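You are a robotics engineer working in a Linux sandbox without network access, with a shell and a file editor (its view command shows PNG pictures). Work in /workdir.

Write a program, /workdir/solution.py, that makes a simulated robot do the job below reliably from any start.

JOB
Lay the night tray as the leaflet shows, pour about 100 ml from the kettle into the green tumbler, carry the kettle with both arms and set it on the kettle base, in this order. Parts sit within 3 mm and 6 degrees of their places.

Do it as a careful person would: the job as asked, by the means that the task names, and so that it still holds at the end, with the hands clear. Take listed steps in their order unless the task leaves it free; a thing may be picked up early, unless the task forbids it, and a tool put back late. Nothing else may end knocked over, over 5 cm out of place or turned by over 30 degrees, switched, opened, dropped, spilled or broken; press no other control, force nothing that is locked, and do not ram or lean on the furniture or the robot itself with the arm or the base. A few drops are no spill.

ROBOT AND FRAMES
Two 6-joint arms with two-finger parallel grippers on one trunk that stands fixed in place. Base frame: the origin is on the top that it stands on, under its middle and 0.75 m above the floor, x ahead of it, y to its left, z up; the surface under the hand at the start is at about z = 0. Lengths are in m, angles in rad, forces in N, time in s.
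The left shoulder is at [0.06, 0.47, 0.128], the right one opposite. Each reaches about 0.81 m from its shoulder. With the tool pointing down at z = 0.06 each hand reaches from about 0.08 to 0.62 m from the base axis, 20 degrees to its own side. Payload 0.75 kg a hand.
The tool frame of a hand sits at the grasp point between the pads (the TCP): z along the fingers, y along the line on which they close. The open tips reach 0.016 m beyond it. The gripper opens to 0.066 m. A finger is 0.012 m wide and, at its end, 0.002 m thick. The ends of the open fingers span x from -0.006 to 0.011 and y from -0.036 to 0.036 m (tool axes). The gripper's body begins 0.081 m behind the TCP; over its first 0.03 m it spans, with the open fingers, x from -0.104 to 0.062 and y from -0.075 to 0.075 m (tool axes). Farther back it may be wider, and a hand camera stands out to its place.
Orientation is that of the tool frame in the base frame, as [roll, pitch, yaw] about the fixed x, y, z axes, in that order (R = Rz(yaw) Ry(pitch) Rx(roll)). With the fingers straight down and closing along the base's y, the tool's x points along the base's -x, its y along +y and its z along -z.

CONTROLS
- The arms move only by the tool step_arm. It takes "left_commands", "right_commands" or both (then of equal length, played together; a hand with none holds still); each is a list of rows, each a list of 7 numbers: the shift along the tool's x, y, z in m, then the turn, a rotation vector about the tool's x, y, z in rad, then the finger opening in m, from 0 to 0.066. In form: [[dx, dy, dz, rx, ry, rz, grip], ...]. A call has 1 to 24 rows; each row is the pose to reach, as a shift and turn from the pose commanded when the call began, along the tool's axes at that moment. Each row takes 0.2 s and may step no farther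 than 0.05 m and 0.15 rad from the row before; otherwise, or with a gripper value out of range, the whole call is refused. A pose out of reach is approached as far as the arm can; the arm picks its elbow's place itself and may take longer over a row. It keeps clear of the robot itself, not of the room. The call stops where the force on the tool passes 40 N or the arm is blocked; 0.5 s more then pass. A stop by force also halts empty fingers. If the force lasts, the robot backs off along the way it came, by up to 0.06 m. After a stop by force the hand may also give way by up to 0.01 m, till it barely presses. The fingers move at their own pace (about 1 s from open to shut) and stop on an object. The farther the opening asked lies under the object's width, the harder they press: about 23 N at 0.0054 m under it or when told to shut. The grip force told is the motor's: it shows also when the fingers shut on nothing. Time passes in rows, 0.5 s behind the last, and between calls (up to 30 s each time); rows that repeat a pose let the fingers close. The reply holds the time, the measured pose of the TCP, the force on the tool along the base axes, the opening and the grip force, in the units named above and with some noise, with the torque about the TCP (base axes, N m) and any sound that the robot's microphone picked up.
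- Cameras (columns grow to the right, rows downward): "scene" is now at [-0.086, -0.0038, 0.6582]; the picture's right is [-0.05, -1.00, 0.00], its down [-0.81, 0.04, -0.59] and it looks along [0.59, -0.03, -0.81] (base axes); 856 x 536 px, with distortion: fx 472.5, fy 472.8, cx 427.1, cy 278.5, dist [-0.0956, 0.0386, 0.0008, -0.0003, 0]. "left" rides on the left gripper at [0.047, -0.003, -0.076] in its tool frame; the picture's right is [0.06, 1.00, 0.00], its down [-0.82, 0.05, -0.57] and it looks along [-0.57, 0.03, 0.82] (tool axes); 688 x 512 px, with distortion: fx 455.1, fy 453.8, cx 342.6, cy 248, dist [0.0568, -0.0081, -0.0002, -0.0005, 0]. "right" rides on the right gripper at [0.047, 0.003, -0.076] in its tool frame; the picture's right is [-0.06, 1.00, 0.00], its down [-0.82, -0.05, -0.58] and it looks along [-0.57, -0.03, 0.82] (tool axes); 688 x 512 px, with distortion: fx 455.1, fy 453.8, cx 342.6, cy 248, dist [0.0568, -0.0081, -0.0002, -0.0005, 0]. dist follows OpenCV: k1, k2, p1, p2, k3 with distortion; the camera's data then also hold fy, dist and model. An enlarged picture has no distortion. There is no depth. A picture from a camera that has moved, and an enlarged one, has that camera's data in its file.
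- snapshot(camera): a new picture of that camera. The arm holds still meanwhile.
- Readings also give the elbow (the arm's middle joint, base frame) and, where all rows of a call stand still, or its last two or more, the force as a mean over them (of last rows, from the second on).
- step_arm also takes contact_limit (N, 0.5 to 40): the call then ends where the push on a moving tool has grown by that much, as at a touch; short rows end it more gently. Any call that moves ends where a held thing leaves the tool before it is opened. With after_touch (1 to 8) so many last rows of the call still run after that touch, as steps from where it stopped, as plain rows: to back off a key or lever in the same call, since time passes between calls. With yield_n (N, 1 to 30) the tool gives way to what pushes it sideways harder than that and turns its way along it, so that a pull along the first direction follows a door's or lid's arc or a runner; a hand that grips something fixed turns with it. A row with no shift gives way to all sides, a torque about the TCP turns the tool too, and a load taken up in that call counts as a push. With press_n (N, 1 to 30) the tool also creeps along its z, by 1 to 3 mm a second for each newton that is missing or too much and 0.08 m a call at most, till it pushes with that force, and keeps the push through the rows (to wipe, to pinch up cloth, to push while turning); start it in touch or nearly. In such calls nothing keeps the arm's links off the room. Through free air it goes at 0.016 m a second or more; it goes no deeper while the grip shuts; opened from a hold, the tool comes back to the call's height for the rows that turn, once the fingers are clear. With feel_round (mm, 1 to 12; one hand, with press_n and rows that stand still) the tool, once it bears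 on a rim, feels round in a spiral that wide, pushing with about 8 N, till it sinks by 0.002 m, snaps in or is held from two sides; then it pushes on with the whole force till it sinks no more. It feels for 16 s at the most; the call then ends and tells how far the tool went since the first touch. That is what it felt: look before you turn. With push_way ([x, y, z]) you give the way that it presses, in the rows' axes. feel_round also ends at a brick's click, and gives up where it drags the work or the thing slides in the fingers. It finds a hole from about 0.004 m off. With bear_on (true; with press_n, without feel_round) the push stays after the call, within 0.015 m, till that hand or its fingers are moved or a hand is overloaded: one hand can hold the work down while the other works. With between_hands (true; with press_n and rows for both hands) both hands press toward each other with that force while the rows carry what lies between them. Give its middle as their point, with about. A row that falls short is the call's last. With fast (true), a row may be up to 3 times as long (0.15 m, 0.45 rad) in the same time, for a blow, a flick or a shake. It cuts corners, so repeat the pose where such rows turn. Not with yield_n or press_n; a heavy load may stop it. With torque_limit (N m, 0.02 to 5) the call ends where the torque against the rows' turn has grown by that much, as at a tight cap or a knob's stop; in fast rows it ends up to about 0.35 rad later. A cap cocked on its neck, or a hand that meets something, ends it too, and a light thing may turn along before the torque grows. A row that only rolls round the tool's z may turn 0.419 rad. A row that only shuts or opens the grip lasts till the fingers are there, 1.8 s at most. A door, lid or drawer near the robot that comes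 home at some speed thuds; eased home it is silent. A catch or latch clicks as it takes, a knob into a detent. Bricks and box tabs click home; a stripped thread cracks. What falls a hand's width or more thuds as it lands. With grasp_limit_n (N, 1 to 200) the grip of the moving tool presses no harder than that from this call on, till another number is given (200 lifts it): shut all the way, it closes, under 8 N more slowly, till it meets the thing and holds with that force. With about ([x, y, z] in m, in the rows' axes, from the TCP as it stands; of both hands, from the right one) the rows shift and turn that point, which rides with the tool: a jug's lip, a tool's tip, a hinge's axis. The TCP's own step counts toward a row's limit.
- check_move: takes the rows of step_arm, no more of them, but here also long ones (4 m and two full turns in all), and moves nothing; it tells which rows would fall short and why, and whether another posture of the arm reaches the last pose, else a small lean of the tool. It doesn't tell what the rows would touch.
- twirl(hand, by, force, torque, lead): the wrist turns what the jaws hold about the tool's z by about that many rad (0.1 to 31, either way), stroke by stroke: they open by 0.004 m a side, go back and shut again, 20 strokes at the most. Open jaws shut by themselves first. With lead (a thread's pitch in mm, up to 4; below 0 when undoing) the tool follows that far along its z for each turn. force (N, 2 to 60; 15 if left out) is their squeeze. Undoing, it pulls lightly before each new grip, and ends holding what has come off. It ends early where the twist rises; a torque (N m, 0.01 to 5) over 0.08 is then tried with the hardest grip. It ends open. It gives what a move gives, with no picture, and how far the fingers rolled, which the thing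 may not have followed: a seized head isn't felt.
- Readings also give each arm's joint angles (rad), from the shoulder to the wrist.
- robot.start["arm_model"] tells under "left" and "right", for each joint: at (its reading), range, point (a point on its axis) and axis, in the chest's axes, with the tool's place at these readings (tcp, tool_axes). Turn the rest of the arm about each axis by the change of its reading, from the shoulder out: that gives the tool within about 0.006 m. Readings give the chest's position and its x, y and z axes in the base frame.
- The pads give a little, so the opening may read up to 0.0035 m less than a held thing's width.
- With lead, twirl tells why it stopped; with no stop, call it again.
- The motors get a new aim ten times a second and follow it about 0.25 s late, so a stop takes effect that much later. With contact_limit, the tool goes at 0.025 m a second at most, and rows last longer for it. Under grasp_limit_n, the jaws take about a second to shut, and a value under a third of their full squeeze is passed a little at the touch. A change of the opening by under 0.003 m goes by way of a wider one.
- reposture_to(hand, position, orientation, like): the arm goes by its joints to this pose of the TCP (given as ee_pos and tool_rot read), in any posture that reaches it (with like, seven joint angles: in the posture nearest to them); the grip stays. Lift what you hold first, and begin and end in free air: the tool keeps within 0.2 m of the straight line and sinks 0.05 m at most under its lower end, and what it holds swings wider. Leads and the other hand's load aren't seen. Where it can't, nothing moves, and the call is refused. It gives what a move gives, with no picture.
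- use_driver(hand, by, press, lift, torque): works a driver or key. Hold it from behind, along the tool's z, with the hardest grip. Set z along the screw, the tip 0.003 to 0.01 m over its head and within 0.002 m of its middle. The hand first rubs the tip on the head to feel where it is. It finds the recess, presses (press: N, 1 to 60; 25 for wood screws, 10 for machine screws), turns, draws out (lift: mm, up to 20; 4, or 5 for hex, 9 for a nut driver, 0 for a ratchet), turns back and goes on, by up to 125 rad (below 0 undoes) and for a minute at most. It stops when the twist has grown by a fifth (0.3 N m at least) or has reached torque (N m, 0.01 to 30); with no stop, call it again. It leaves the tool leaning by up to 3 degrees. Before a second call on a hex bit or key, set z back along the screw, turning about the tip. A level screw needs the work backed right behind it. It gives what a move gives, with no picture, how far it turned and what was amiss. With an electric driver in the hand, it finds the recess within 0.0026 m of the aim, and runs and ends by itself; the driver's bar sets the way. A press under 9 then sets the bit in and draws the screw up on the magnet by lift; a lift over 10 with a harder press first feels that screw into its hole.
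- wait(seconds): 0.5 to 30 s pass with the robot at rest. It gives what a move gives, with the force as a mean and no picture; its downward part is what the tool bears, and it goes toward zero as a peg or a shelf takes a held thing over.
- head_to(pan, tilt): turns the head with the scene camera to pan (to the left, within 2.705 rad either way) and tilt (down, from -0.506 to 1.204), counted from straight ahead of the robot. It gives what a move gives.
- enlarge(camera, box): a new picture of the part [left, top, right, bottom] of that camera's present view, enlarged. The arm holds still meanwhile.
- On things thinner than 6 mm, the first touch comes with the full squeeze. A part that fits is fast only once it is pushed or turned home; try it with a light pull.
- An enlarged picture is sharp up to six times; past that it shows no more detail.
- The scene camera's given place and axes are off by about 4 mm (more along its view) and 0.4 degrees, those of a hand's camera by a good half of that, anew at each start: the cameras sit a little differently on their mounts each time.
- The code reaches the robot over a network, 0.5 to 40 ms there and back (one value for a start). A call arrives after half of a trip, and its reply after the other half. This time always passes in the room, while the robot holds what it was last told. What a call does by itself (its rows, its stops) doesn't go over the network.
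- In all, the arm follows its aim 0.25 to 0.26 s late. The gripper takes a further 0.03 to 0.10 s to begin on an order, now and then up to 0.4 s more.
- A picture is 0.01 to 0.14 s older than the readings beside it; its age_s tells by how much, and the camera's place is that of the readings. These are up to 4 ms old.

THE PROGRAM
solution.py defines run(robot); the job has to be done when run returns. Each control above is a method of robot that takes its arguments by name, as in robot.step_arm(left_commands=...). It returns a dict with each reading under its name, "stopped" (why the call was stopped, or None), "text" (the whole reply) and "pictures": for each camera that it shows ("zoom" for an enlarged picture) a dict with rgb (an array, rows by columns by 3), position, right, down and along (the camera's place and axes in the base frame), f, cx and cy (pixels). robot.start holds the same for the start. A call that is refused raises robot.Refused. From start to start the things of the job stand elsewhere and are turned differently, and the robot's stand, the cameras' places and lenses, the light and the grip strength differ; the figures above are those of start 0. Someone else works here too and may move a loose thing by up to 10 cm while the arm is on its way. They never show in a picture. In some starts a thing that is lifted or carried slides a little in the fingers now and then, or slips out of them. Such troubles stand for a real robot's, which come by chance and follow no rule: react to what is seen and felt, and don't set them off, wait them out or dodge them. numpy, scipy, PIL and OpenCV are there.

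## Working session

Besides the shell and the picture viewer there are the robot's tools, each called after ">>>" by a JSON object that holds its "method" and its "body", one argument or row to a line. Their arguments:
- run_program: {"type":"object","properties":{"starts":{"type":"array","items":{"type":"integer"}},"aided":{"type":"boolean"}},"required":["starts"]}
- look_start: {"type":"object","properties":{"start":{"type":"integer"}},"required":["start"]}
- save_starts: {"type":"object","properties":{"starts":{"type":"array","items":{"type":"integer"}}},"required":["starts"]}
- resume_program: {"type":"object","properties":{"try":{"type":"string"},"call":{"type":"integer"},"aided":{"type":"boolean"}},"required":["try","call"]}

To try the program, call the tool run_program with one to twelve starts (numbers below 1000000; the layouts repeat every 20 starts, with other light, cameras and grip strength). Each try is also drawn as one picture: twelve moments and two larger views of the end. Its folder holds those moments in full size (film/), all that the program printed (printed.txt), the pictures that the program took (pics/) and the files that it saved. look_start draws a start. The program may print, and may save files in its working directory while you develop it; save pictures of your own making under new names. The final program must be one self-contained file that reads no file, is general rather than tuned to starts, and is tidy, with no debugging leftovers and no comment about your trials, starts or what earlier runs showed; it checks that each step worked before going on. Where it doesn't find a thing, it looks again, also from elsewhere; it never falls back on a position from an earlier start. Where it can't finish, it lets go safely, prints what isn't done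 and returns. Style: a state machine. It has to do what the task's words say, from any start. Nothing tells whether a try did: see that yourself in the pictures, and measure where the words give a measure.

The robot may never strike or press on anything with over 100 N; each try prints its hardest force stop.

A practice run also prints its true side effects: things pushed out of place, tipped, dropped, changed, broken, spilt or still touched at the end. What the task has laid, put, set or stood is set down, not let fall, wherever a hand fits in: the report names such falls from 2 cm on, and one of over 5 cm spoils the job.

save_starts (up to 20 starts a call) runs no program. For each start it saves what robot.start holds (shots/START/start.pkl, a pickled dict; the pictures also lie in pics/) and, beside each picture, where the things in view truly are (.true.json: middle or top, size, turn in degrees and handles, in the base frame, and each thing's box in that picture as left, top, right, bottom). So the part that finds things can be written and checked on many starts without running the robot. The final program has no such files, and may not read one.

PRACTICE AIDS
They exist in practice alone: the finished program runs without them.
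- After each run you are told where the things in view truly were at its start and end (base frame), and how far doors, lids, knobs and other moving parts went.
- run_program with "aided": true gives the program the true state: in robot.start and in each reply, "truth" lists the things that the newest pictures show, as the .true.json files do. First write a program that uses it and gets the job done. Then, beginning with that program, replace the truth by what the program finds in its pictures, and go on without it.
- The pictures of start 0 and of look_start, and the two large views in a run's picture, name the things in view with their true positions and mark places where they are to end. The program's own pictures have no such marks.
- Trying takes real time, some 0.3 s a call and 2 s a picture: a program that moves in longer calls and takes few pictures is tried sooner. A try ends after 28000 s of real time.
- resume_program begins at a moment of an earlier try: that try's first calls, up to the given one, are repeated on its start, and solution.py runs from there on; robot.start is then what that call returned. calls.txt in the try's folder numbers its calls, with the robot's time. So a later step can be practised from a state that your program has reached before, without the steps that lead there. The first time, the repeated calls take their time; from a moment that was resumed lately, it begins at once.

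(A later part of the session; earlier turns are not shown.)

```bash
cd /workdir && cat src/c_shapes.py src/d_vision.py
```

```text
# ---------------------------------------------------------------------------------- shapes

class Shape:
    """The edges of a body, as rows: place, way, the normals of both faces, length, and 1 for a line
    that shows wherever it is in sight or 0 for one that shows only as part of the outline."""

    def __init__(self, *rows):
        rows = np.vstack(rows)
        self.points, self.ways, self.first, self.second = (rows[:, k:k + 3] for k in (0, 3, 6, 9))
        self.lengths, self.drawn = rows[:, 12], rows[:, 13] > 0
        self.middle = (self.points.min(0) + self.points.max(0)) / 2
        self.size = norm(self.points - self.middle).max()

    def shown(self, eye):
        """Which edge points show from this place."""
        sight = unit(eye - self.points)
        first, second = dot(self.first, sight), dot(self.second, sight)
        return np.flatnonzero((first * second < 0) | (self.drawn & (np.maximum(first, second) > 0.15)))


def edge(start, end, first, second, drawn=True, spacing=3 * MM):
    count = max(1, round(norm(end - start) / spacing))
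    places = start + (np.arange(count)[:, None] + 0.5) / count * (end - start)
    return np.c_[places, np.tile(np.r_[unit(end - start), first, second, norm(end - start) / count, drawn], (count, 1))]


def moved(rows, pose):
    return np.c_[placed(pose, rows[:, :3]), turned(pose, rows[:, 3:12].reshape(-1, 3)).reshape(-1, 9), rows[:, 12:]]


def oblong(length, width, x=0, y=0, steps=1):
    """Corners (mm) of a rectangle, and the ways they move as it swells; with steps it swells round."""
    corners = np.array([(x + a * length / 2, y + b * width / 2, 0) for a, b in ((1, 1), (-1, 1), (-1, -1), (1, -1))])
    if steps == 1:
        return corners, circle(4) * math.sqrt(2)
    angle = (np.arange(4)[:, None] + np.linspace(0, 1, steps)).ravel() * math.pi / 2
    return np.repeat(corners, steps, 0), np.stack([np.cos(angle), np.sin(angle), 0 * angle], -1)


def disc(x=0, y=0):
    return np.tile([x, y, 0.0], (48, 1)), circle(48)


def skin(rings, drawn, spacing=3 * MM, is_recess=False):
    """The edges of a surface that joins rings of corner points."""
    around = np.roll(rings, -1, 1) - rings
    faces = unit(np.cross(around[:-1] + around[1:], np.diff(rings, axis=0)))
    axes = unit(np.cross(rings, around).sum(1))[:, None] + 0 * rings
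    layers = [axes[0], *faces, faces[-1]] if is_recess else [-axes[0], *faces, axes[-1]]
    rows = []
    for j, k in np.ndindex(rings.shape[:2]):
        rows.append(edge(rings[j, k], rings[j, k] + around[j, k], layers[j][k], layers[j + 1][k], drawn[j], spacing))
        if j and not is_recess:
            sides = faces[j - 1, k - 1], faces[j - 1, k]
            rows.append(edge(rings[j - 1, k], rings[j, k], *sides, dot(*sides) < 0.75, spacing))
    return np.vstack(rows)


def loft(outline, profile, spacing=3 * MM):
    """The edges of an outline that is swollen by each (swell, height, drawn) of a profile in turn.
    A profile that runs downward makes a recess."""
    corners, ways = outline
    rings = np.array([corners + swell * ways + z * Z for swell, z, _ in profile]) * MM
    return skin(rings, [drawn for _, _, drawn in profile], spacing, profile[0][1] > profile[-1][1])


def stripe(corners, normal, spacing=3 * MM):
    """A line through corners (mm) on a face."""
    return np.vstack([edge(mm(*a), mm(*b), normal, normal, True, spacing) for a, b in zip(corners, corners[1:])])


def holder_cheek(side):
    """One half of the card holder, without the edges that lie deep in the slot."""
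    section = np.array([(0, 0, 0), (12, 0, 0), (12, 29.8, 0), (3.7, 29.8, 0), (1.6, 26.8, 0), (1.6, 13, 0)])
    rows = loft((section, 0 * section), [(0, -30, 1), (0, 30, 1)])
    rows = moved(rows, spin(Z, math.pi * side) @ frame(np.zeros(3), X, Z))
    x, y, z = np.abs(rows[:, :3]).T / MM
    return rows[(y > 1.7) | (z > 26.7) | ((x > 29.9) & ((z > 13) | (z < 0.1)))]


def handle_rings(course):
    """Oval rings along a course of (x, z, thickness, width) in mm."""
    course = np.array(course) * MM
    middles = np.c_[course[:, 0], 0 * course[:, 0], course[:, 1]]
    oval = np.sign(circle(16)) * np.abs(circle(16)) ** 0.75
    return np.array([placed(frame(middle, way, Y), oval * [thickness / 2, width / 2, 0])
                     for middle, way, (thickness, width) in zip(middles, np.gradient(middles, axis=0), course[:, 2:])])


RECESS = [(0, 15, 1), (0, 5, 1)]
TRAY_SHAPE = Shape(
    loft(oblong(226, 96, steps=5), [(12, 0, 0), (12, 15, 1)], 8 * MM),
    loft(disc(-75, 0), [(27.2, 15, 1), (27.2, 5, 1)]), loft(disc(85, 26), [(20.8, 15, 1), (20.8, 5, 1)]),
    loft(oblong(45.7, 45.7, 8, 24), RECESS, 5 * MM), loft(oblong(61.3, 25.3, 50, -35), RECESS, 5 * MM))
BOARD_SHAPE = Shape(loft(oblong(250, 130, steps=5), [(10, 0, 0), (10, 8, 1)], 8 * MM))
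LEAFLET_SHAPE = Shape(stripe([(-210, -98, 0), (210, -98, 0), (210, 45, 265), (-210, 45, 265), (-210, -98, 0)],
                             unit(mm(0, -265, 143)), 10 * MM))
HOLDER_SHAPE = Shape(holder_cheek(0), holder_cheek(1))
CARD_SHAPE = Shape(loft(oblong(70.3, 2), [(0, 0, 1), (0, 60, 1)]), *(
    stripe([(-x, side, 4), (-x, side, z), (x, side, z), (x, side, 4)], side * Y)
    for side in (-1, 1) for x, z in ((31.8, 55.8), (32.6, 56.6))))
TIN_SHAPE = Shape(loft(oblong(37, 37, steps=4), [(1.5, 0, 0), (3.2, 0.8, 0), (4, 2.5, 0), (4, 52.6, 1), (4, 59.8, 0),
                                                 (3.4, 61.2, 0), (2, 61.8, 0)]))
JAR_SHAPE = Shape(loft(disc(), [(17, 0, 0), (20, 3, 0), (20, 13.2, 1), (20, 27.4, 1), (20, 36, 1), (20, 44.3, 0),
                                (19, 45.3, 1)]))
TUMBLER_SHAPE = Shape(loft(disc(), [(25.5, 0, 0), (26, 0.5, 0), (29.3, 110, 1)]),
                      loft(disc(), [(26.6, 110, 1), (26.6, 109, 1)])[:48])

# The kettle's frame lies on the desk under its axis when it stands on its base; x points to the handle.
KETTLE_WALL = [(78.5, 26, 0), (78.5, 26.5, 1), (78, 60, 0), (74.5, 100, 0), (66, 140, 0), (57, 175, 0), (54, 188, 0),
               (53, 189, 0)]
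HANDLE_COURSE = [(60, 190, 23, 41), (82, 189.5, 23, 40), (100, 184, 24, 38), (112, 171, 24, 36), (118.3, 150, 23, 35),
                 (119.7, 127, 23, 34), (118, 100, 22, 33), (112.7, 78.5, 22, 33), (104.3, 60, 22, 32), (93, 47, 22, 31)]
SPOUT = mm(-77.5, 0, 179.5)


def kettle_shape():
    """The steel wall (not where the handle's black spine covers it), the lid, the handle and the spout."""
    wall = loft(disc(), KETTLE_WALL, 8 * MM)[48:]
    lid = loft(disc(), [(50, 189, 1), (50, 188, 0)], 8 * MM)[:48]
    return Shape(wall[(wall[:, 0] < 0.04) | (np.abs(wall[:, 2] - 0.107) > 0.078)], lid,
                 skin(handle_rings(HANDLE_COURSE), [0] * 10, 5 * MM)[16:-16],
                 stripe([(-50, -21, 181), SPOUT / MM, (-50, 21, 181)], Z))


KETTLE_SHAPE = kettle_shape()
BASE_SHAPE = Shape(loft(disc(), [(82, 0, 0), (83, 4, 0), (83, 10, 0), (79, 15, 0)], 8 * MM))
# ---------------------------------------------------------------------------------- pictures

class View:
    """A picture, the pose of its camera, and the parts of it that the robot or anything else hides."""

    def __init__(self, picture, arm=None):
        self.rgb = np.asarray(picture["rgb"], np.float32)
        self.focal = np.array([picture["f"], picture.get("fy", picture["f"])])
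        self.centre = np.array([picture["cx"], picture["cy"]])
        self.lens = np.array(picture.get("dist", np.zeros(5)), float)
        self.pose = camera_pose(picture)
        self.arm = arm
        self.slack = 0.0  # how far the camera may be from where it is thought to be
        self.hidden = self.robot = np.zeros(self.rgb.shape[:2], np.uint8)
        self.blurs = {}
        self.desk_tint = np.zeros(3)

    def project(self, points):
        local = placed(inverse(self.pose), points)
        x, y = (local[..., k] / np.maximum(local[..., 2], 0.005) for k in (0, 1))
        k1, k2, p1, p2, k3 = self.lens
        r = np.minimum(x * x + y * y, 2.0)
        swell = 1 + r * (k1 + r * (k2 + r * k3))
        return np.stack([x * swell + 2 * p1 * x * y + p2 * (r + 2 * x * x),
                         y * swell + 2 * p2 * x * y + p1 * (r + 2 * y * y)], -1) * self.focal + self.centre

    def rays(self, pixels):
        plain = ((np.asarray(pixels, float) - self.centre) / self.focal).reshape(-1, 1, 2)
        plain = cv2.undistortPoints(plain, np.eye(3), self.lens)[:, 0]
        return turned(self.pose, np.c_[plain, np.ones(len(plain))])

    def on_level(self, pixels, z):
        rays, eye = self.rays(pixels), origin(self.pose)
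        return eye + rays * (z - eye[2]) / np.minimum(rays[:, 2:], -0.01)

    def grain(self, points):
        """The width of a pixel at these points."""
        return placed(inverse(self.pose), points)[..., 2] / self.focal[0]

    def cover(self, points, margin=0.0, mask=None):
        """Marks in a mask what lies behind the convex hull of the points."""
        mask = np.zeros_like(self.robot) if mask is None else mask
        points = points[self.grain(points) * self.focal[0] > 0.008]
        if len(points) > 2:
            hull = cv2.convexHull(self.project(points).clip(-4000, 4000).astype(np.int32))
            cv2.fillConvexPoly(mask, hull, 1)
            cv2.polylines(mask, [hull], True, 1, int(np.clip(2 * margin / self.grain(points).max(), 1, 200)))
        return mask

    def hide(self, points, margin=0.002):
        self.cover(points, margin, self.hidden)

    def in_sight(self, pixels):
        u, v = np.rint(pixels).astype(int).T
        height, width = self.hidden.shape
        inside = (u > 2) & (u < width - 3) & (v > 2) & (v < height - 3)
        return inside & (self.hidden[v.clip(0, height - 1), u.clip(0, width - 1)] == 0)

    def sample(self, pixels, blur):
        blur = round(2 * blur) / 2
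        if blur not in self.blurs:
            self.blurs[blur] = cv2.GaussianBlur(self.rgb, (0, 0), blur)
        pixels = pixels.astype(np.float32)
        return cv2.remap(self.blurs[blur], pixels[..., 0], pixels[..., 1], cv2.INTER_LINEAR,
                         borderMode=cv2.BORDER_REPLICATE)

    def tints(self, pixels):
        red, green, blue = np.moveaxis(np.log(self.sample(pixels, 1.0) + 4), -1, 0)
        return np.stack([red - green, blue - green, green], -1) - self.desk_tint

    def outline(self, shape, pose):
        """The shape's edge points that face the camera: places, pixels, normals in the picture, lengths."""
        chosen = shape.shown(placed(inverse(pose), origin(self.pose)))
        points = placed(pose, shape.points[chosen])
        pixels = self.project(points)
        along = (self.project(points + 1e-4 * turned(pose, shape.ways[chosen])) - pixels) / 1e-4
        lengths = shape.lengths[chosen] * np.minimum(norm(along) * self.grain(points), 1)
        return points, pixels, unit(along[:, ::-1] * [-1, 1]), lengths

    def steps(self, pixels, normals, reach):
        """The three clearest steps in colour across each pixel: how far off they are, and how clear (0 to 1)."""
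        stride = max(0.5, reach / 16)
        offsets = np.arange(-18, 19) * stride
        across = pixels[:, None] + normals[:, None] * offsets[:, None]
        beside = (normals[:, ::-1] * [-1, 1])[:, None] * max(1.5, 2 * stride)
        colours = sum(self.sample(across + k * beside, max(0.8, 0.8 * stride)) for k in (-1, 0, 1)) / 3
        rise = norm(colours[:, 2:] - colours[:, :-2]) / (2 * math.sqrt(stride))
        before, here, after = rise[:, :-2], rise[:, 1:-1], rise[:, 2:]
        peaks = np.where((here > before) & (here >= after), here, 0)
        exact = offsets[2:-2] + 0.5 * stride * (before - after) / np.minimum(before - 2 * here + after, -1e-6)
        clear = peaks / (colours[:, 2:-2].mean(-1) + 25)
        best = np.argsort(-clear, 1)[:, :3]
        clear = np.take_along_axis(clear, best, 1)
        return np.take_along_axis(exact, best, 1), clear ** 2 / (clear ** 2 + 0.02 ** 2 + (0.3 * clear[:, :1]) ** 2)


class Match:
    """A shape's pose, fitted to its edges in one view or more.

    spread says how far (m, rad) the pose may lie from the guess, about the shape's middle and along the
    axes. Edge points under the floor are left out. The first of the reaches is how far edges are sought."""

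    def __init__(self, shape, guess, views, spread, reaches, floor=-1.0, axes=np.eye(4)):
        self.shape, self.pose, self.views, self.floor = shape, guess, views, floor
        self.state = np.zeros(6 + 3 * len(views))
        spreads = np.r_[np.broadcast_to(spread[0], 3), np.broadcast_to(spread[1], 3),
                        np.repeat([view.slack + 1e-6 for view in views], 3)]
        self.prior = np.diag(spreads ** -2.0)
        basis = np.kron(np.eye(2), axes[:3, :3])
        self.prior[:6, :6] = basis @ self.prior[:6, :6] @ basis.T
        self.quality = self.worth = self.seen = 0.0
        self.information = np.zeros((6, 6))
        for reach in reaches:
            sightings = [self.sight(k, reach) for k in range(len(views))]
            sightings = [sighting for sighting in sightings if sighting]
            if not sightings:
                break
            self.improve(*map(np.concatenate, zip(*sightings)), reach)

    def anchor_views(self):
        """Moves the cameras so that all views agree on the shape's place."""
        for view, offset in zip(self.views, self.state[6:].reshape(-1, 3)):
            view.pose, view.slack = shift(-offset) @ view.pose, min(view.slack, 0.0004)

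    def sight(self, k, reach):
        """How each edge point in view k moves with the state, and where edges lie across it (m)."""
        view, columns = self.views[k], slice(6 + 3 * k, 9 + 3 * k)
        pose = shift(self.state[columns]) @ self.pose
        outline = view.outline(self.shape, pose)
        keep = view.in_sight(outline[1]) & (outline[0][:, 2] > self.floor) & (view.grain(outline[0]) > 0)
        if keep.sum() < 8:
            return None
        points, pixels, normals, lengths = (values[keep] for values in outline)
        grain = view.grain(points)
        offsets, clear = view.steps(pixels, normals, reach / np.median(grain))
        pull = np.stack([dot(view.project(points + 1e-4 * axis) - pixels, normals) for axis in (X, Y, Z)], -1)
        pull *= grain[:, None] / 1e-4
        slopes = np.zeros((len(points), len(self.state)))
        slopes[:, :3] = slopes[:, columns] = pull
        slopes[:, 3:6] = np.cross(points - placed(pose, self.shape.middle), pull)
        return slopes, offsets * grain[:, None], clear, lengths, np.hypot(0.45 * grain, 0.0002)

    def improve(self, slopes, offsets, clear, lengths, noise, reach):
        change = np.zeros(len(self.state))
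        for width in np.geomspace(0.6 * reach, 0.2 * reach, 7):
            width = np.maximum(width, 1.5 * noise)
            votes = clear / (1 + ((offsets - (slopes @ change)[:, None]) / width[:, None]) ** 2) ** 2
            best = np.arange(len(votes)), votes.argmax(1)
            weights = votes[best] * lengths / 0.006 / np.maximum(noise, 0.3 * width) ** 2
            normal = slopes.T @ (slopes * weights[:, None])
            change = np.linalg.solve(normal + self.prior, slopes.T @ (weights * offsets[best]) - self.prior @ self.state)
        self.state += change
        self.pose = about(placed(self.pose, self.shape.middle), twist(change[:6])) @ self.pose
        self.information = normal[:6, :6]
        misses = (offsets - (slopes @ change)[:, None]) / (2.5 * noise[:, None])
        self.seen = lengths.sum()
        self.quality = (clear * np.exp(-misses ** 2)).max(1) @ lengths / self.seen


def search(view, shape, poses, reach, floor=-1.0):
    """Slides each pose at its height to where its edges fit the picture best; gives the poses, best first."""
    grain = float(view.grain(placed(poses[0], shape.middle)))
    scale = min(1.0, grain / max(0.0012, shape.size / 45))
    small = cv2.resize(view.rgb, None, fx=scale, fy=scale, interpolation=cv2.INTER_AREA)
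    small = cv2.GaussianBlur(np.log(small + 25), (0, 0), 0.7)
    du, dv = (cv2.Sobel(small, -1, *order, scale=0.125) for order in ((1, 0), (0, 1)))
    hidden = cv2.resize(view.hidden, small.shape[1::-1], interpolation=cv2.INTER_NEAREST) > 0
    whole, maps = (du ** 2 + dv ** 2).sum(-1), []
    for angle in np.arange(8) * math.pi / 8:
        part = ((du * math.cos(angle) + dv * math.sin(angle)) ** 2).sum(-1)
        clear = (part / (whole + 0.03 ** 2)) ** 2
        clear = cv2.GaussianBlur(clear, (0, 0), 1.0) - 0.5 * cv2.blur(clear, (15, 15))
        maps.append(np.where(hidden, 0.1, clear))
    span = math.ceil(reach * scale / grain)
    padded = np.pad(np.array(maps, np.float32), [(0, 0)] + 2 * [(2 * span + 1, 2 * span + 1)], constant_values=0.1)
    windows = np.lib.stride_tricks.sliding_window_view(padded, (2 * span + 1, 2 * span + 1), (1, 2))
    found = []
    for pose in poses:
        points, pixels, normals, lengths = view.outline(shape, pose)
        u, v = (np.rint((pixels + 0.5) * scale - 0.5).astype(int) + span + 1).clip(0, np.array(windows.shape[2:0:-1]) - 1).T
        lengths = lengths * (points[:, 2] > floor)
        scores = np.tensordot(lengths / (lengths.sum() + 1e-9), windows[np.rint(heading(normals) * 8 / math.pi).astype(int) % 8, v, u], 1)
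        slide = (np.array(np.unravel_index(scores.argmax(), scores.shape))[::-1] - span) / scale
        middle = placed(pose, shape.middle)
        found.append((scores.max(), shift(view.on_level(view.project(middle) + slide, middle[2])[0] - middle) @ pose))
    return [pose for _, pose in sorted(found, key=lambda pair: -pair[0])]
```

```bash
cd /workdir && cat src/e_things.py src/f_eyes.py
```

```text
# ---------------------------------------------------------------------------------- the things

RACK = shift(mm(85, 40, 8))


def yaws(last, step, first=0):
    return spin(Z, np.arange(first, last, step) * DEG)


def combined(first, second):
    return (np.array(first)[:, None] @ np.array(second)[None]).reshape(-1, 4, 4)


def grasp(height, pitch, yaw):
    """A tool pose in a part's frame: from above, closing along y, and pitched about that line."""
    return spin(Z, yaw * DEG) @ frame(mm(0, 0, height), -Z, Y) @ spin(Y, pitch * DEG)


class Thing:
    """Something to be found; its stances are the ways it may be turned.

    Its coats are (lowest height in mm, tint, spread), from the bottom up. A tint is log(red / green),
    log(blue / green) and log(green), counted from the desk's."""

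    looseness = ([0.006, 0.006, 0.001], [0.002, 0.002, 0.06])  # how far a fit may move and turn it

    def __init__(self, name, shape, solids, coats, stances, is_flat=False):
        self.name, self.shape, self.body, self.stances, self.is_flat = name, shape, solids, stances, is_flat
        self.coat_heights, self.tints, self.spreads = map(np.array, zip(*coats))
        self.points = np.vstack([solid.points(0.02) for solid in solids])
        self.pose = None

    def solids(self):
        return [] if self.pose is None else [solid.at(self.pose) for solid in self.body]

    def middle(self):
        return placed(self.pose, self.shape.middle)

    def likeness(self, tints, coat):
        return np.exp(-0.5 * norm((tints - self.tints[coat]) / self.spreads[coat]) ** 2)

    def resting(self, spot, stances):
        """Poses on the desk with the middle over a spot."""
        return shift((spot - placed(stances, self.shape.middle)) * [1, 1, 0]) @ stances


class Part(Thing):
    """A thing that belongs on the tray.

    place: its pose on the tray; turns: the turns that leave it the same; grasps: (cost, tool pose);
    depth: how deep it sits in its recess; tip: the rotation vector that lowers one corner into it."""

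    looseness = ([0.004, 0.004, 0.0005], 0.05)

    def __init__(self, name, shape, solid, coats, stances, place, turns, grasps, depth, tip):
        super().__init__(name, shape, [solid], coats, stances)
        self.place, self.turns, self.tip = shift(mm(*place)), turns, np.array(tip) * DEG
        self.depth = depth * MM
        self.grasp_costs, self.grasps = map(np.array, zip(*grasps))
        self.is_round, self.can_stand = solid.is_round, solid.high[1] > 0.005
        self.leeway = (9.5 if self.is_round else 5.5) * DEG

    def resting(self, spot, stances):
        """Poses with the middle over a spot and the lowest point at the spot's height."""
        poses = super().resting(spot, stances)
        poses[:, 2, 3] += spot[2] - placed(poses, self.shape.points)[..., 2].min(1)
        return poses

    def width(self, grasp):
        """What the fingers close on."""
        return norm(2 * self.body[0].high[:2] * grasp[..., :2, 1])

    def opening(self, grasp):
        return np.minimum(self.width(grasp) + 0.017, OPEN)

    def way_in(self, seat):
        """Poses that lead into a recess: tipped above it, one corner dipped in, that corner against the
        walls, upright, and pressed home."""
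        toward = unit(np.cross(self.tip, Z))
        if not self.is_round:
            toward = np.sign(toward)
        tipped = about(toward * self.body[0].high, spin(self.tip))
        steps = ((-2.5, self.depth / MM + 8, tipped), (-2.5, self.depth / MM - 3.7, tipped),
                 (2.2, self.depth / MM - 3.7, tipped), (2.2, 4, np.eye(4)), (1, -2, np.eye(4)))
        return [seat @ shift((aside * toward + rise * Z) * MM) @ pose for aside, rise, pose in steps]


def is_near(pose, other, distance=0.0027, angle=5.5 * DEG):
    way = untwist(inverse(other) @ pose)
    return (norm(way[..., :3]) < distance) & (norm(way[..., 3:]) < angle)


def pitched(height, pitches, cost=0.0, yaw=0):
    """Grasps at one height, pitched either way."""
    return [(cost, grasp(height, pitch, yaw)) for pitch in sorted({*pitches, *-np.array(pitches)})]


def make_things():
    """The leaflet, the board, the tray, the kettle, and the parts in the leaflet's order."""
    level = [np.eye(4)]
    leaning = level + [spin(way, angle * DEG) for angle, count in ((11, 6), (22, 10)) for way in circle(count)]
    fallen, inverted = [spin(Y, math.pi / 2)], [spin(Y, math.pi)]
    round_stances = np.concatenate([leaning, combined(yaws(360, 15), fallen), inverted])
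    tin_stances = np.concatenate([combined(leaning + inverted, yaws(90, 10)), combined(yaws(360, 10), fallen)])
    rocked = level + [spin(axis, sign * angle * DEG) for axis, angle in ((X, 18), (Y, 11)) for sign in (-1, 1)]
    holder_stances = np.concatenate([combined(yaws(180, 9), rocked + inverted),
                                     combined(yaws(360, 10), [spin(X, math.pi / 2)] + fallen)])
    steep, flat = range(0, 61, 10), range(45, 151, 15)
    leaves = [block(420, 60, 0, 301, y=30).at(shift(mm(0, -98, 0)) @ spin(X, -28.4 * DEG)), block(420, 76, 0, 240, y=58)]
    kettle_solids = [drum(84, 0, 85), drum(76, 85, 130), drum(68, 130, 170), drum(58, 170, 201),
                     block(30, 30, 150, 185, x=-63), block(75, 40, 165, 205, x=85), block(30, 36, 30, 180, x=118)]
    honey = (0.3, -0.7, -0.25), (0.11, 0.3, 0.45)
    return [
        Thing("leaflet", LEAFLET_SHAPE, leaves, [(0, (-0.11, 0.22, 0.85), (0.06, 0.08, 0.3))], yaws(-50, 4, -130)),
        Thing("board", BOARD_SHAPE, [block(270, 150, 0, 8), block(84, 18, 0, 22, 85, 40)],
              [(0, (-0.38, 0.41, 0.4), (0.08, 0.08, 0.4))], yaws(0, 4, -180), True),
        Thing("tray", TRAY_SHAPE, [block(250, 120, 0, 15)], [(0, (0.07, -0.2, 0.67), (0.06, 0.09, 0.3))],
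              yaws(360, 4), True),
        Thing("kettle", KETTLE_SHAPE, kettle_solids, [(0, (-0.03, 0.0, -1.2), (0.12, 0.25, 0.6))], yaws(360, 10)),
        Part("card holder", HOLDER_SHAPE, block(60, 24, 0, 30), [(0, (0.33, -0.1, -0.35), (0.11, 0.18, 0.6))],
             holder_stances, (50, -35, 5), yaws(360, 180),
             pitched(30, steep[:5]) + pitched(20, flat, 0.3) + pitched(17, flat, 1.0, 90), 10, (-9, 4, 0)),
        Part("card", CARD_SHAPE, block(70, 2, 0, 60), [(0, (-0.15, 0.27, 0.45), (0.05, 0.07, 0.35))],
             yaws(-30, 5, -150), (50, -35, 18), yaws(360, 360), pitched(53, steep) + pitched(53, steep, 0.0, 180), 17, (0, 0, 0)),
        Part("tin", TIN_SHAPE, block(45, 45, 0, 62),
             [(0, (0.02, -0.75, 0.2), (0.07, 0.22, 0.5)), (52, (-0.12, 0.24, 0.85), (0.06, 0.12, 0.45))],
             tin_stances, (8, 24, 5), yaws(360, 90),
             pitched(46, steep) + pitched(34, flat, 0.2), 10, (-5, 5, 0)),
        Part("honey jar", JAR_SHAPE, drum(20, 0, 45), [(0, *honey), (36, (0.04, -0.45, 0.6), (0.07, 0.16, 0.5))],
             round_stances, (85, 26, 5), yaws(360, 15),
             pitched(34, steep) + pitched(25, flat, 0.3), 10, (0, 8, 0)),
        Part("tumbler", TUMBLER_SHAPE, drum(28.5, 0, 110), [(0, (-0.4, -0.12, -0.05), (0.13, 0.17, 0.5))],
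             round_stances, (-75, 0, 5), yaws(360, 15),
             pitched(88, steep[:5]) + pitched(62, flat, 0.3) + pitched(28, flat[3:], 0.6), 10, (0, 7, 0))]

# ---------------------------------------------------------------------------------- looking

GOOD_FIT, SURE_FIT, SURE_WORTH = 0.4, 0.65, 0.31
DESK = np.array([(x, y, 0.0) for x in np.arange(-0.02, 0.66, 0.008) for y in np.arange(-0.6, 0.5, 0.008)])


class Eyes:
    """Takes pictures, and finds things in them."""

    def __init__(self, rig, things):
        self.rig, self.things = rig, things
        self.scene_error = np.eye(4)

    def look(self, arm=None, box=None):
        """A view from the head or from an arm's hand, or an enlarged part of it."""
        robot, camera = self.rig.robot, arm.side if arm else "scene"
        reply = robot.enlarge(camera=camera, box=box) if box else robot.snapshot(camera=camera)
        view = View(reply["pictures"]["zoom" if box else camera], arm)
        if arm:
            arm.refine(view.pose @ inverse(arm.mount))
            view.pose = arm.camera(arm.q)
        else:
            view.pose, view.slack = view.pose @ self.scene_error, 0.002
        for other in self.rig.arms:
            for points in other.hulls()[:2 if other is arm else None]:
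                view.hide(points, 0.002 if other is arm else 0.004)
        return view

    def overview(self, arm=None):
        """A view that knows the desk's tint."""
        view = self.look(arm)
        pixels = view.project(DESK[(np.abs(DESK[:, :2] - [0.32, 0]) < [0.22, 0.4]).all(1)])
        view.desk_tint = np.median(view.tints(pixels[None, view.in_sight(pixels)])[0], 0)
        return view

    def zoom(self, view, middle, radius):
        size = np.array(view.hidden.shape[::-1])
        half = size * np.clip(radius / view.grain(middle) / size[1], 1 / 12, 1 / 2)
        centre = np.clip(view.project(middle), half, size - half)
        enlarged = self.look(view.arm, np.rint(np.r_[centre - half, centre + half]).astype(int).tolist())
        enlarged.desk_tint = view.desk_tint
        return enlarged

    def others(self, thing):
        return [solid for other in self.things if other is not thing for solid in other.solids()]

    def clear_view(self, views, thing, pose):
        """Hides what stands before a thing at this pose; gives the height up to which it is sunk in something."""
        middle, others = placed(pose, thing.shape.middle), self.others(thing)
        for view in views:
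            view.hidden, eye = view.robot.copy(), origin(view.pose)
            for solid in others:
                corners = solid.points()
                if corners[:, 2].max() > 0.025 and (thing.is_flat or norm(corners.mean(0) - eye) < norm(middle - eye)):
                    view.hide(corners)
        foot = origin(pose) + 0.006 * Z
        return max([-1.0] + [solid.points()[:, 2].max() + 0.001 for solid in others if solid.distance(foot) < 0])

    def match(self, thing, guess, views, spread, reaches=(0.004, 0.003, 0.002, 0.001), axes=np.eye(4)):
        if len(views) == 1:
            views[0].slack = 0.0
        found = Match(thing.shape, guess, views, spread, reaches, self.clear_view(views, thing, guess), axes)
        found.quality *= min(1.0, found.seen / (2 * thing.shape.size))
        return found

    def match_near(self, thing, view, spot, reach, tries=8):
        """The best fit of a thing that rests within reach of a spot."""
        poses = thing.resting(spot * [1, 1, 0] + 0.004 * Z, thing.stances)
        guesses = search(view, thing.shape, poses, reach, self.clear_view([view], thing, poses[0]))
        return self.best_of(thing, view, guesses[:tries])

    def best_of(self, thing, view, guesses):
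        """The best fit from any of the guesses, judged by edges and colours."""
        fits = []
        for guess in guesses:
            if isinstance(thing, Part):
                found = self.match(thing, guess, [view], ([0.005, 0.005, 0.002], 0.12))
                found.pose = self.come_to_rest(thing, found.pose, view)
            else:
                found = self.match(thing, guess, [view], thing.looseness, (0.012, 0.006, 0.003, 0.0015))
            found.worth = found.quality * (0.3 + self.colour_fit(thing, view, found.pose))
            fits.append(found)
        return max(fits, key=lambda found: found.worth)

    def measure(self, thing, view, spot):
        """Like match_near, and tries whether a part rather leans a little."""
        found = self.match_near(thing, view, spot, 0.025)
        if isinstance(thing, Part) and found.quality > 0.7 * GOOD_FIT:
            nudges = about(thing.shape.middle, spin([0 * X, X, -X, Y, -Y], 9 * DEG))
            found = self.best_of(thing, view, found.pose @ nudges)
        return found

    @staticmethod
    def colour_fit(thing, view, pose):
        """How well the colours at a pose suit a thing (0 to 1)."""
        outside = thing.points + 0.005 * unit(placed(inverse(pose), origin(view.pose)) - thing.points)
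        points = thing.points[clearance(outside[:, None], thing.body) > 0.001]
        pixels = view.project(placed(pose, 0.88 * points + 0.12 * thing.shape.middle))
        coats = np.searchsorted(thing.coat_heights[1:] * MM, points[:, 2])
        seen = view.in_sight(pixels)
        return thing.likeness(view.tints(pixels[None])[0], coats) @ seen / (seen.sum() + 1)

    def come_to_rest(self, part, pose, view):
        """One view leaves the distance open: slides a part along the line of sight until something bears it."""
        ray = placed(pose, part.shape.middle) - origin(view.pose)
        rises = np.arange(20) * MM - placed(pose, part.shape.points)[:, 2].min()
        poses = shift(np.outer(rises / ray[2], ray)) @ pose
        floors = [thing.solids()[0] for thing in self.things if thing.is_flat and thing.pose is not None]
        first = (clearance(placed(poses, part.shape.points), floors) > -0.002).argmax()
        return poses[first + 2 * (first > 0)]

    def confirm(self, thing, view):
        """The fit of a thing that still is where it was last seen, else None."""
        if thing.pose is None:
            return None
        found = self.match(thing, thing.pose, [view], thing.looseness, (0.004, 0.002, 0.001))
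        return found if found.quality > GOOD_FIT and is_near(found.pose, thing.pose) else None

    def likely_spots(self, thing, view, coat, count=6):
        """The free spots on the desk over which one of a thing's colours shows most."""
        height, width = view.robot.shape
        alike = thing.likeness(view.tints(np.dstack(np.meshgrid(range(width), range(height)))), coat) * (view.robot == 0)
        eye, spots = origin(view.pose), DESK + thing.shape.middle[2] * Z
        alike = cv2.GaussianBlur(alike, (0, 0), 0.3 * thing.shape.size * view.focal[0] / eye[2])
        pixels = view.project(spots)
        u, v = np.rint(pixels).astype(int).clip(0, [width - 1, height - 1]).T
        view.hidden = view.robot
        sight_lines = spots[:, None] + unit(eye - spots)[:, None] * np.arange(0, 0.25, 0.04)[:, None]
        scores = alike[v, u] * view.in_sight(pixels) * (clearance(sight_lines, self.others(thing) + TRUNK[2:]) > 0)
        scores[clearance(DESK[:, None] + 0.012 * Z, self.others(thing)) < 0.002] *= 0.3
        found = []
        while len(found) < count and scores.max() > 0.02:
            found.append(DESK[scores.argmax()])
            scores[norm(DESK - found[-1]) < thing.shape.size] = 0
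        return found

    def candidates(self, thing, view):
        """Places where the view seems to show a thing, the likeliest first."""
        spots = [spot for coat in range(len(thing.tints)) for spot in self.likely_spots(thing, view, coat)]
        fits = [self.match_near(thing, view, spot, 0.7 * thing.shape.size, 4) for spot in spots]
        middles = []
        for found in sorted(fits, key=lambda found: -found.worth):
            middle = placed(found.pose, thing.shape.middle)
            if all(norm(middle - other) > 0.02 for other in middles):
                middles.append(middle)
        return middles[:3]

    def find(self, thing, view):
        """Measures a thing in enlarged pictures: first where it was, then wherever the view seems to show it."""
        radius, best = thing.shape.size + 0.025, None
        if thing.pose is not None:
            best = self.confirm(thing, self.zoom(view, thing.middle(), radius))
        if not best:
            thing.pose, fits = None, []
            for middle in self.candidates(thing, view):
                fits.append(self.measure(thing, self.zoom(view, middle, radius), middle))
                if fits[-1].worth > SURE_WORTH:
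                    break
            best = max((found for found in fits if found.quality > GOOD_FIT), key=lambda found: found.worth, default=None)
        if best:
            thing.pose = best.pose
        return bool(best)

    def level_head(self, tray, view):
        """Corrects the head's camera so that the tray lies flat on the desk."""
        view = self.zoom(view, tray.middle(), tray.shape.size + 0.025)
        seen = self.match(tray, tray.pose, [view], (0.01, 0.02), (0.005, 0.003, 0.0015, 0.001)).pose
        tray.pose = shift(-seen[2, 3] * Z) @ levelled(seen)
        self.scene_error = self.scene_error @ inverse(view.pose) @ tray.pose @ inverse(seen) @ view.pose

    def match_from_afar(self, tray, view):
        """The fit of the tray in the picture of a hand that may be centimetres from where it is read."""
        guesses = about(tray.middle(), yaws(7, 3, -6)) @ tray.pose
        guesses = [tray.pose] + search(view, tray.shape, guesses, 0.05, self.clear_view([view], tray, tray.pose))[:3]
        fits = [self.match(tray, guess, [view], (0.02, 0.06), (0.016, 0.01, 0.006, 0.003, 0.002, 0.001)) for guess in guesses]
        return max(fits, key=lambda found: found.quality)

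    def match_before_hand(self, part, view):
        """The fit of a part that the hand is about to take."""
        spread = [0.005, 0.005, 0.002], 0.06
        guesses = [part.pose] + search(view, part.shape, [part.pose], 0.012, self.clear_view([view], part, part.pose))
        return max((self.match(part, guess, [view], spread, (0.005, 0.003, 0.002, 0.001)) for guess in guesses),
                   key=lambda found: found.quality)

    def match_held(self, part, arm, views):
        """The fit of a part between the fingers, where it may have slid or swung."""
        tool, spread = arm.tool(), ([0.004, 0.001, 0.004], [0.015, 0.08, 0.015])
        found = self.match(part, part.pose, views, spread, axes=tool)
        if found.quality < SURE_FIT:
            slips = [shift(mm(x, 0, z)) @ spin(Y, angle * DEG) for angle in (0, -8, 8, -17, 17, -28, 28, -42, 42)
                     for x, z in ((0, 0), (0, 6), (0, 12), (0, -6), (6, 3), (-6, 3))]
            guesses = tool @ np.array(slips) @ inverse(tool) @ part.pose
            guesses = sorted(guesses, key=lambda guess: -self.match(part, guess, views, spread, (0.004,), tool).quality)
            other = max((self.match(part, guess, views, spread, axes=tool) for guess in guesses[:6]),
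                        key=lambda other: other.quality)
            if other.quality > found.quality + 0.04:
                found = other
        return found
```

```bash
cd /workdir && cat dev/lib.py dev/t8.py dev/t9.py dev/dry.py dev/dbg.py
```

```text
import glob,pickle,json,time,sys
for f in sorted(glob.glob('/workdir/src/*.py')): exec(compile(open(f).read(),f,'exec'))
np.set_printoptions(precision=4,suppress=True,linewidth=170)
class Fake:
    def __init__(s,k): s.start=pickle.load(open(f'/workdir/shots/{k}/start.pkl','rb'))
def truth(k):
    th={}
    for f in glob.glob(f'/workdir/shots/{k}/pics/*.true.json'):
        for o in json.load(open(f))['things']: th.setdefault(o['name'],o)
    return th
def flat(o,z=0): return shift([o['centre'][0],o['centre'][1],z])@spin(Z,o['yaw']*DEG)
def load(k):
    f=sorted(glob.glob(f'/workdir/runs/*_start{k}/data.pkl'))[0] if isinstance(k,int) else f'/workdir/runs/{k}/data.pkl'
    return pickle.load(open(f,'rb'))
ZOOMED=[20,21,22,23,24,25,26,27,28,30,31,32,33,35,36,37,39]
sys.path.insert(0,'/workdir');from mont import montage
def draw(view,shape,pose,im=None,col=(0,255,0),gain=1.6,sc=1):
    if im is None:
        im=np.clip(view.rgb[:,:,::-1]*gain,0,255).astype(np.uint8).copy();im[view.hidden>0]=im[view.hidden>0]//2+np.uint8([50,0,50])
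        if sc!=1:im=cv2.resize(im,None,fx=sc,fy=sc,interpolation=cv2.INTER_CUBIC)
    for u in (view.outline(shape,pose)[1]+.5)*sc-.5:
        if abs(u).max()<1e4:cv2.circle(im,(int(u[0]*16),int(u[1]*16)),20,col,-1,cv2.LINE_AA,4)
    return im
def around(view,im,P,size,out=240,text=''):
    c=view.project(np.asarray(P));r=max(8,int(size/view.grain(np.asarray(P))));c=np.clip(c,0,np.array(im.shape[1::-1])-1)
    o=cv2.resize(cv2.getRectSubPix(im,(r,r),tuple(map(float,c))),(out,out),interpolation=cv2.INTER_AREA);cv2.putText(o,text,(2,14),0,.45,(0,255,255),1);return o
# planner on the 20 layouts, with true poses
from lib import *
from t3 import NAMES
FOUND=pickle.load(open('dev/t3.pkl','rb'))
def world(k):
    rig=Rig(Fake(k));things=make_things()
    for a in rig.arms:a.q=a.aim=parked(a)
    T=truth(k)
    for t in things:
        if k+20 in FOUND:t.pose=FOUND[k+20][t.name];continue
        K=np.array(T['kettle base']['centre'])*[1,1,0];n=NAMES[t.name]
        if t.name=='kettle':t.pose=shift(K)@spin(Z,-93*DEG)
        elif t.name=='leaflet':t.pose=shift(K+[.029,-.56,0])@spin(Z,-90*DEG)
        elif t.name=='board':t.pose=shift(K+[-.218,-.42,0])@spin(Z,-90*DEG)
        else:t.pose=flat(T[n],T[n]['foot_top_z'][0])
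    return rig,things
if __name__=='__main__':
  for k in [int(a) for a in sys.argv[1:]] or range(20):
    rig,things=world(k);P=Planner(rig,things);tray=things[2];line=str(k);t0=time.time()
    for a in rig.arms:
        try:line+=f' v{len(viewpoints(a,P,tray.middle()))}'
        except Trouble as e:line+=str(e)
    for part in things[4:]:
        line+=' |'+part.name[:4]
        for step in range(4):
            m=P.move(part,tray.pose@part.place)
            if not m:line+=' NONE';part.pose=tray.pose@part.place;break
            a=m.arm;part.pose=m.start;T0=m.start@m.grasp@m.roll;T1=m.goal@m.grasp
            try:
                n=[len(P.route(a,a.solve(T0@shift(-BACK_OFF*Z))[0]))]
                a.q=a.aim=a.solve(shift(LIFT*Z)@T0)[0];part.pose=shift(LIFT*Z)@part.pose;a.width=part.width(m.grasp)
                n.append(len(P.route(a,a.solve(shift(.045*Z)@T1)[0],part)));part.pose=m.goal;a.width=part.opening(m.grasp)
                a.q=a.aim=a.solve(T1@shift(-BACK_OFF*Z))[0];n.append(len(P.route(a,parked(a))))
            except Trouble as e:n.append('X')
            part.pose=m.goal;a.q=a.aim=parked(a)
            line+=f" {a.side[0]}{m.cost:.1f}({180-lean(T0)/DEG:.0f}{'R' if m.roll[1,1]<.999 else ''},{180-lean(T1)/DEG:.0f}{'L' if lean(m.goal)>1 else ''};{''.join(map(str,n))})"
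            if m.is_final:break
    print(line,round(time.time()-t0),flush=True)
from t8 import *
def why(k,idx,at_seat=False,top=4):
    rig,things=world(k);P=Planner(rig,things);tray=things[2];part=things[4+idx]
    for p in things[4:4+idx]:p.pose=tray.pose@p.place
    pose=tray.pose@part.place if at_seat else part.pose
    named=[(t.name,s) for t in things if t is not part for s in t.solids()]+[('trunk',s) for s in TRUNK];out=[]
    for a in rig.arms:
        tools=(pose@part.turns[:,None]@part.grasps).reshape(-1,4,4)
        for i,T in enumerate(tools):
            if T[2,2]>-.2 or abs(T[2,1])>.5:continue
            q,room=a.solve(np.array([T,T@shift(-.4*BACK_OFF*Z),T@shift(-BACK_OFF*Z),shift(LIFT*Z)@T]))
            tips=placed(a.tool(q),finger_points(part.opening));b,r=a.body(q)
            g=[(clearance(tips,[s]).min(),'tip-'+n) for n,s in named]+[(clearance(b,[s],r).min(),'body-'+n) for n,s in named+[(f'clut{j}',s) for j,s in enumerate(CLUTTER)]]+[(tips[...,2].min(),'tip-desk'),((b[...,2]-r).min(),'body-desk'),(room.min()/10,f'room{room.argmin()} q{q[room.argmin()].round(1)}'),(.06-np.abs(q-q[0]).max()/10,'jump')]
            g.sort();out.append((g[0][0],a.side,i%len(part.grasps),f'lean{180-lean(T)/DEG:.0f} hd{heading(T[:3,2])/DEG:.0f}',[(round(x*1e3,1),n) for x,n in g[:2]]))
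    out.sort(key=lambda o:-o[0]);print('==',k,part.name,(part.middle()*1e3).round(),at_seat)
    for o in out[:top]:print('  ',*o[1:])
if __name__=='__main__':
    np.set_printoptions(legacy='1.25')
    for a in sys.argv[1:]:why(*map(int,a.split(',')))
# kinematic stand-in for the robot: checks a program's moves without physics
class Dry:
    class Refused(Exception):pass
    def __init__(s,k):
        s.start=pickle.load(open(f'/workdir/shots/{k}/start.pkl','rb'));s.r=dict(s.start,stopped=None,text='head pan'+' '*30);s.arms={h:Arm(h) for h in('left','right')}
        for a in s.arms.values():a.read(s.r)
    def put(s,h,T):
        a=s.arms[h];a.reading=T;q=ideal_joints(inverse(a.shoulder)@T)[0]
        s.r=dict(s.r);s.r[h+'_ee_pos']=origin(T);s.r[h+'_tool_rot']=Rotation.from_matrix(T[:3,:3]).as_euler('xyz');s.r[h+'_joint angles']=np.insert(q*[a.sign,1,1,a.sign,1,a.sign],2,0)
    def reposture_to(s,hand,position,orientation,like): s.put(hand,shift(position)@spin(Rotation.from_euler('xyz',orientation).as_rotvec()));return s.r
    def step_arm(s,**kw):
        for h in s.arms:
            if h+'_commands' in kw:
                R=np.array(kw[h+'_commands']);assert len(R)<=24;d=np.diff(np.vstack([np.zeros(7),R]),axis=0);assert norm(d[:,:3]).max()<.05 and norm(d[:,3:6]).max()<.15,d
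                s.put(h,s.arms[h].reading@twist(R[-1,:6]))
        return s.r
    def wait(s,seconds):return s.r
    def head_to(s,pan,tilt):return s.r
    def snapshot(s,camera):return dict(pictures=s.start['pictures'],truth=[])
    def enlarge(s,camera,box):return dict(pictures={'zoom':s.start['pictures']['scene']},truth=[])

import pickle, time
np.set_printoptions(precision=2,suppress=True,linewidth=170)
CAL9={'left':np.array([-19.7462,-10.2792,-5.0712,31.9687,-31.3286,14.9452,-6.1302,0.8242,-1.8008,7.5895,11.0268,2.7228])*1e-3,
'right':np.array([-13.9323,-12.4464,-2.2104,53.6334,-0.8883,-16.8066,-0.0581,-3.1291,0.1254,-0.8275,8.4856,-0.3543])*1e-3}
def load_cal(rig):
    for a in rig.arms:
        c=CAL9[a.side];a.errors[:6]=c[:6];a.errors[6:12]=untwist(inverse(a.shoulder)@twist(c[6:])@a.shoulder)
class Log:
    def __init__(s,rig): s.rig=rig;s.log=[];s.shots=[];s.scene=None
    def note(s,tag,**kw):
        s.log.append(dict(tag=tag,r={k:v for k,v in s.rig.reply.items() if k!='pictures'},arms={a.side:dict(q=a.q.copy(),aim=a.aim.copy(),told=a.told.copy(),way=a.way.copy(),trim=a.trim.copy(),load=a.load.copy(),tq=a.torques(a.q)) for a in s.rig.arms},**kw))
    def snap(s,cam,tag='',box=None):
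        r=s.rig.robot.snapshot(camera=cam) if box is None else s.rig.robot.enlarge(camera=cam,box=box)
        p=r['pictures'][cam if box is None else 'zoom']
        s.shots.append(dict(tag=tag,cam=cam,pic=p,r={k:v for k,v in s.rig.reply.items() if k!='pictures'},truth=r.get('truth')));return p
    def zoom(s,P,size,tag='',aspect=1.6):
        p=s.scene;d=np.array(P)-p['position'];z=d@p['along'];x,y=d@p['right']/z,d@p['down']/z
        k=1+p['dist'][0]*(x*x+y*y)+p['dist'][1]*(x*x+y*y)**2
        u,v=p['f']*x*k+p['cx'],p['f']*y*k+p['cy'];w=p['f']*size/z/2
        return s.snap('scene',tag,[max(0,int(u-w*aspect)),max(0,int(v-w)),min(856,int(u+w*aspect)),min(536,int(v+w))])
    def thing(s,n): return [o for o in s.shots[-1]['truth'] if o['name']==n]
    def save(s): pickle.dump(dict(log=s.log,shots=s.shots),open('data.pkl','wb'))
def err(arm,T): return np.r_[origin(arm.tool())-origin(T),untwist(arm.tool()@inverse(T))[3:]]*1e3
def settle(rig,g,arm,T,n=3,back=.012,tag='settle'):
    for i in range(n):
        if i: rig.slide(arm,shift(back*Z)@T)
        rig.slide(arm,T,.006);print(tag,i,err(arm,T));g.note(tag);arm.trim+=arm.solve(T)[0]-arm.q
def park(arm): return arm.solve(frame(np.array([.26,-.42*arm.sign,.33]),-Z,Y))[0]
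```

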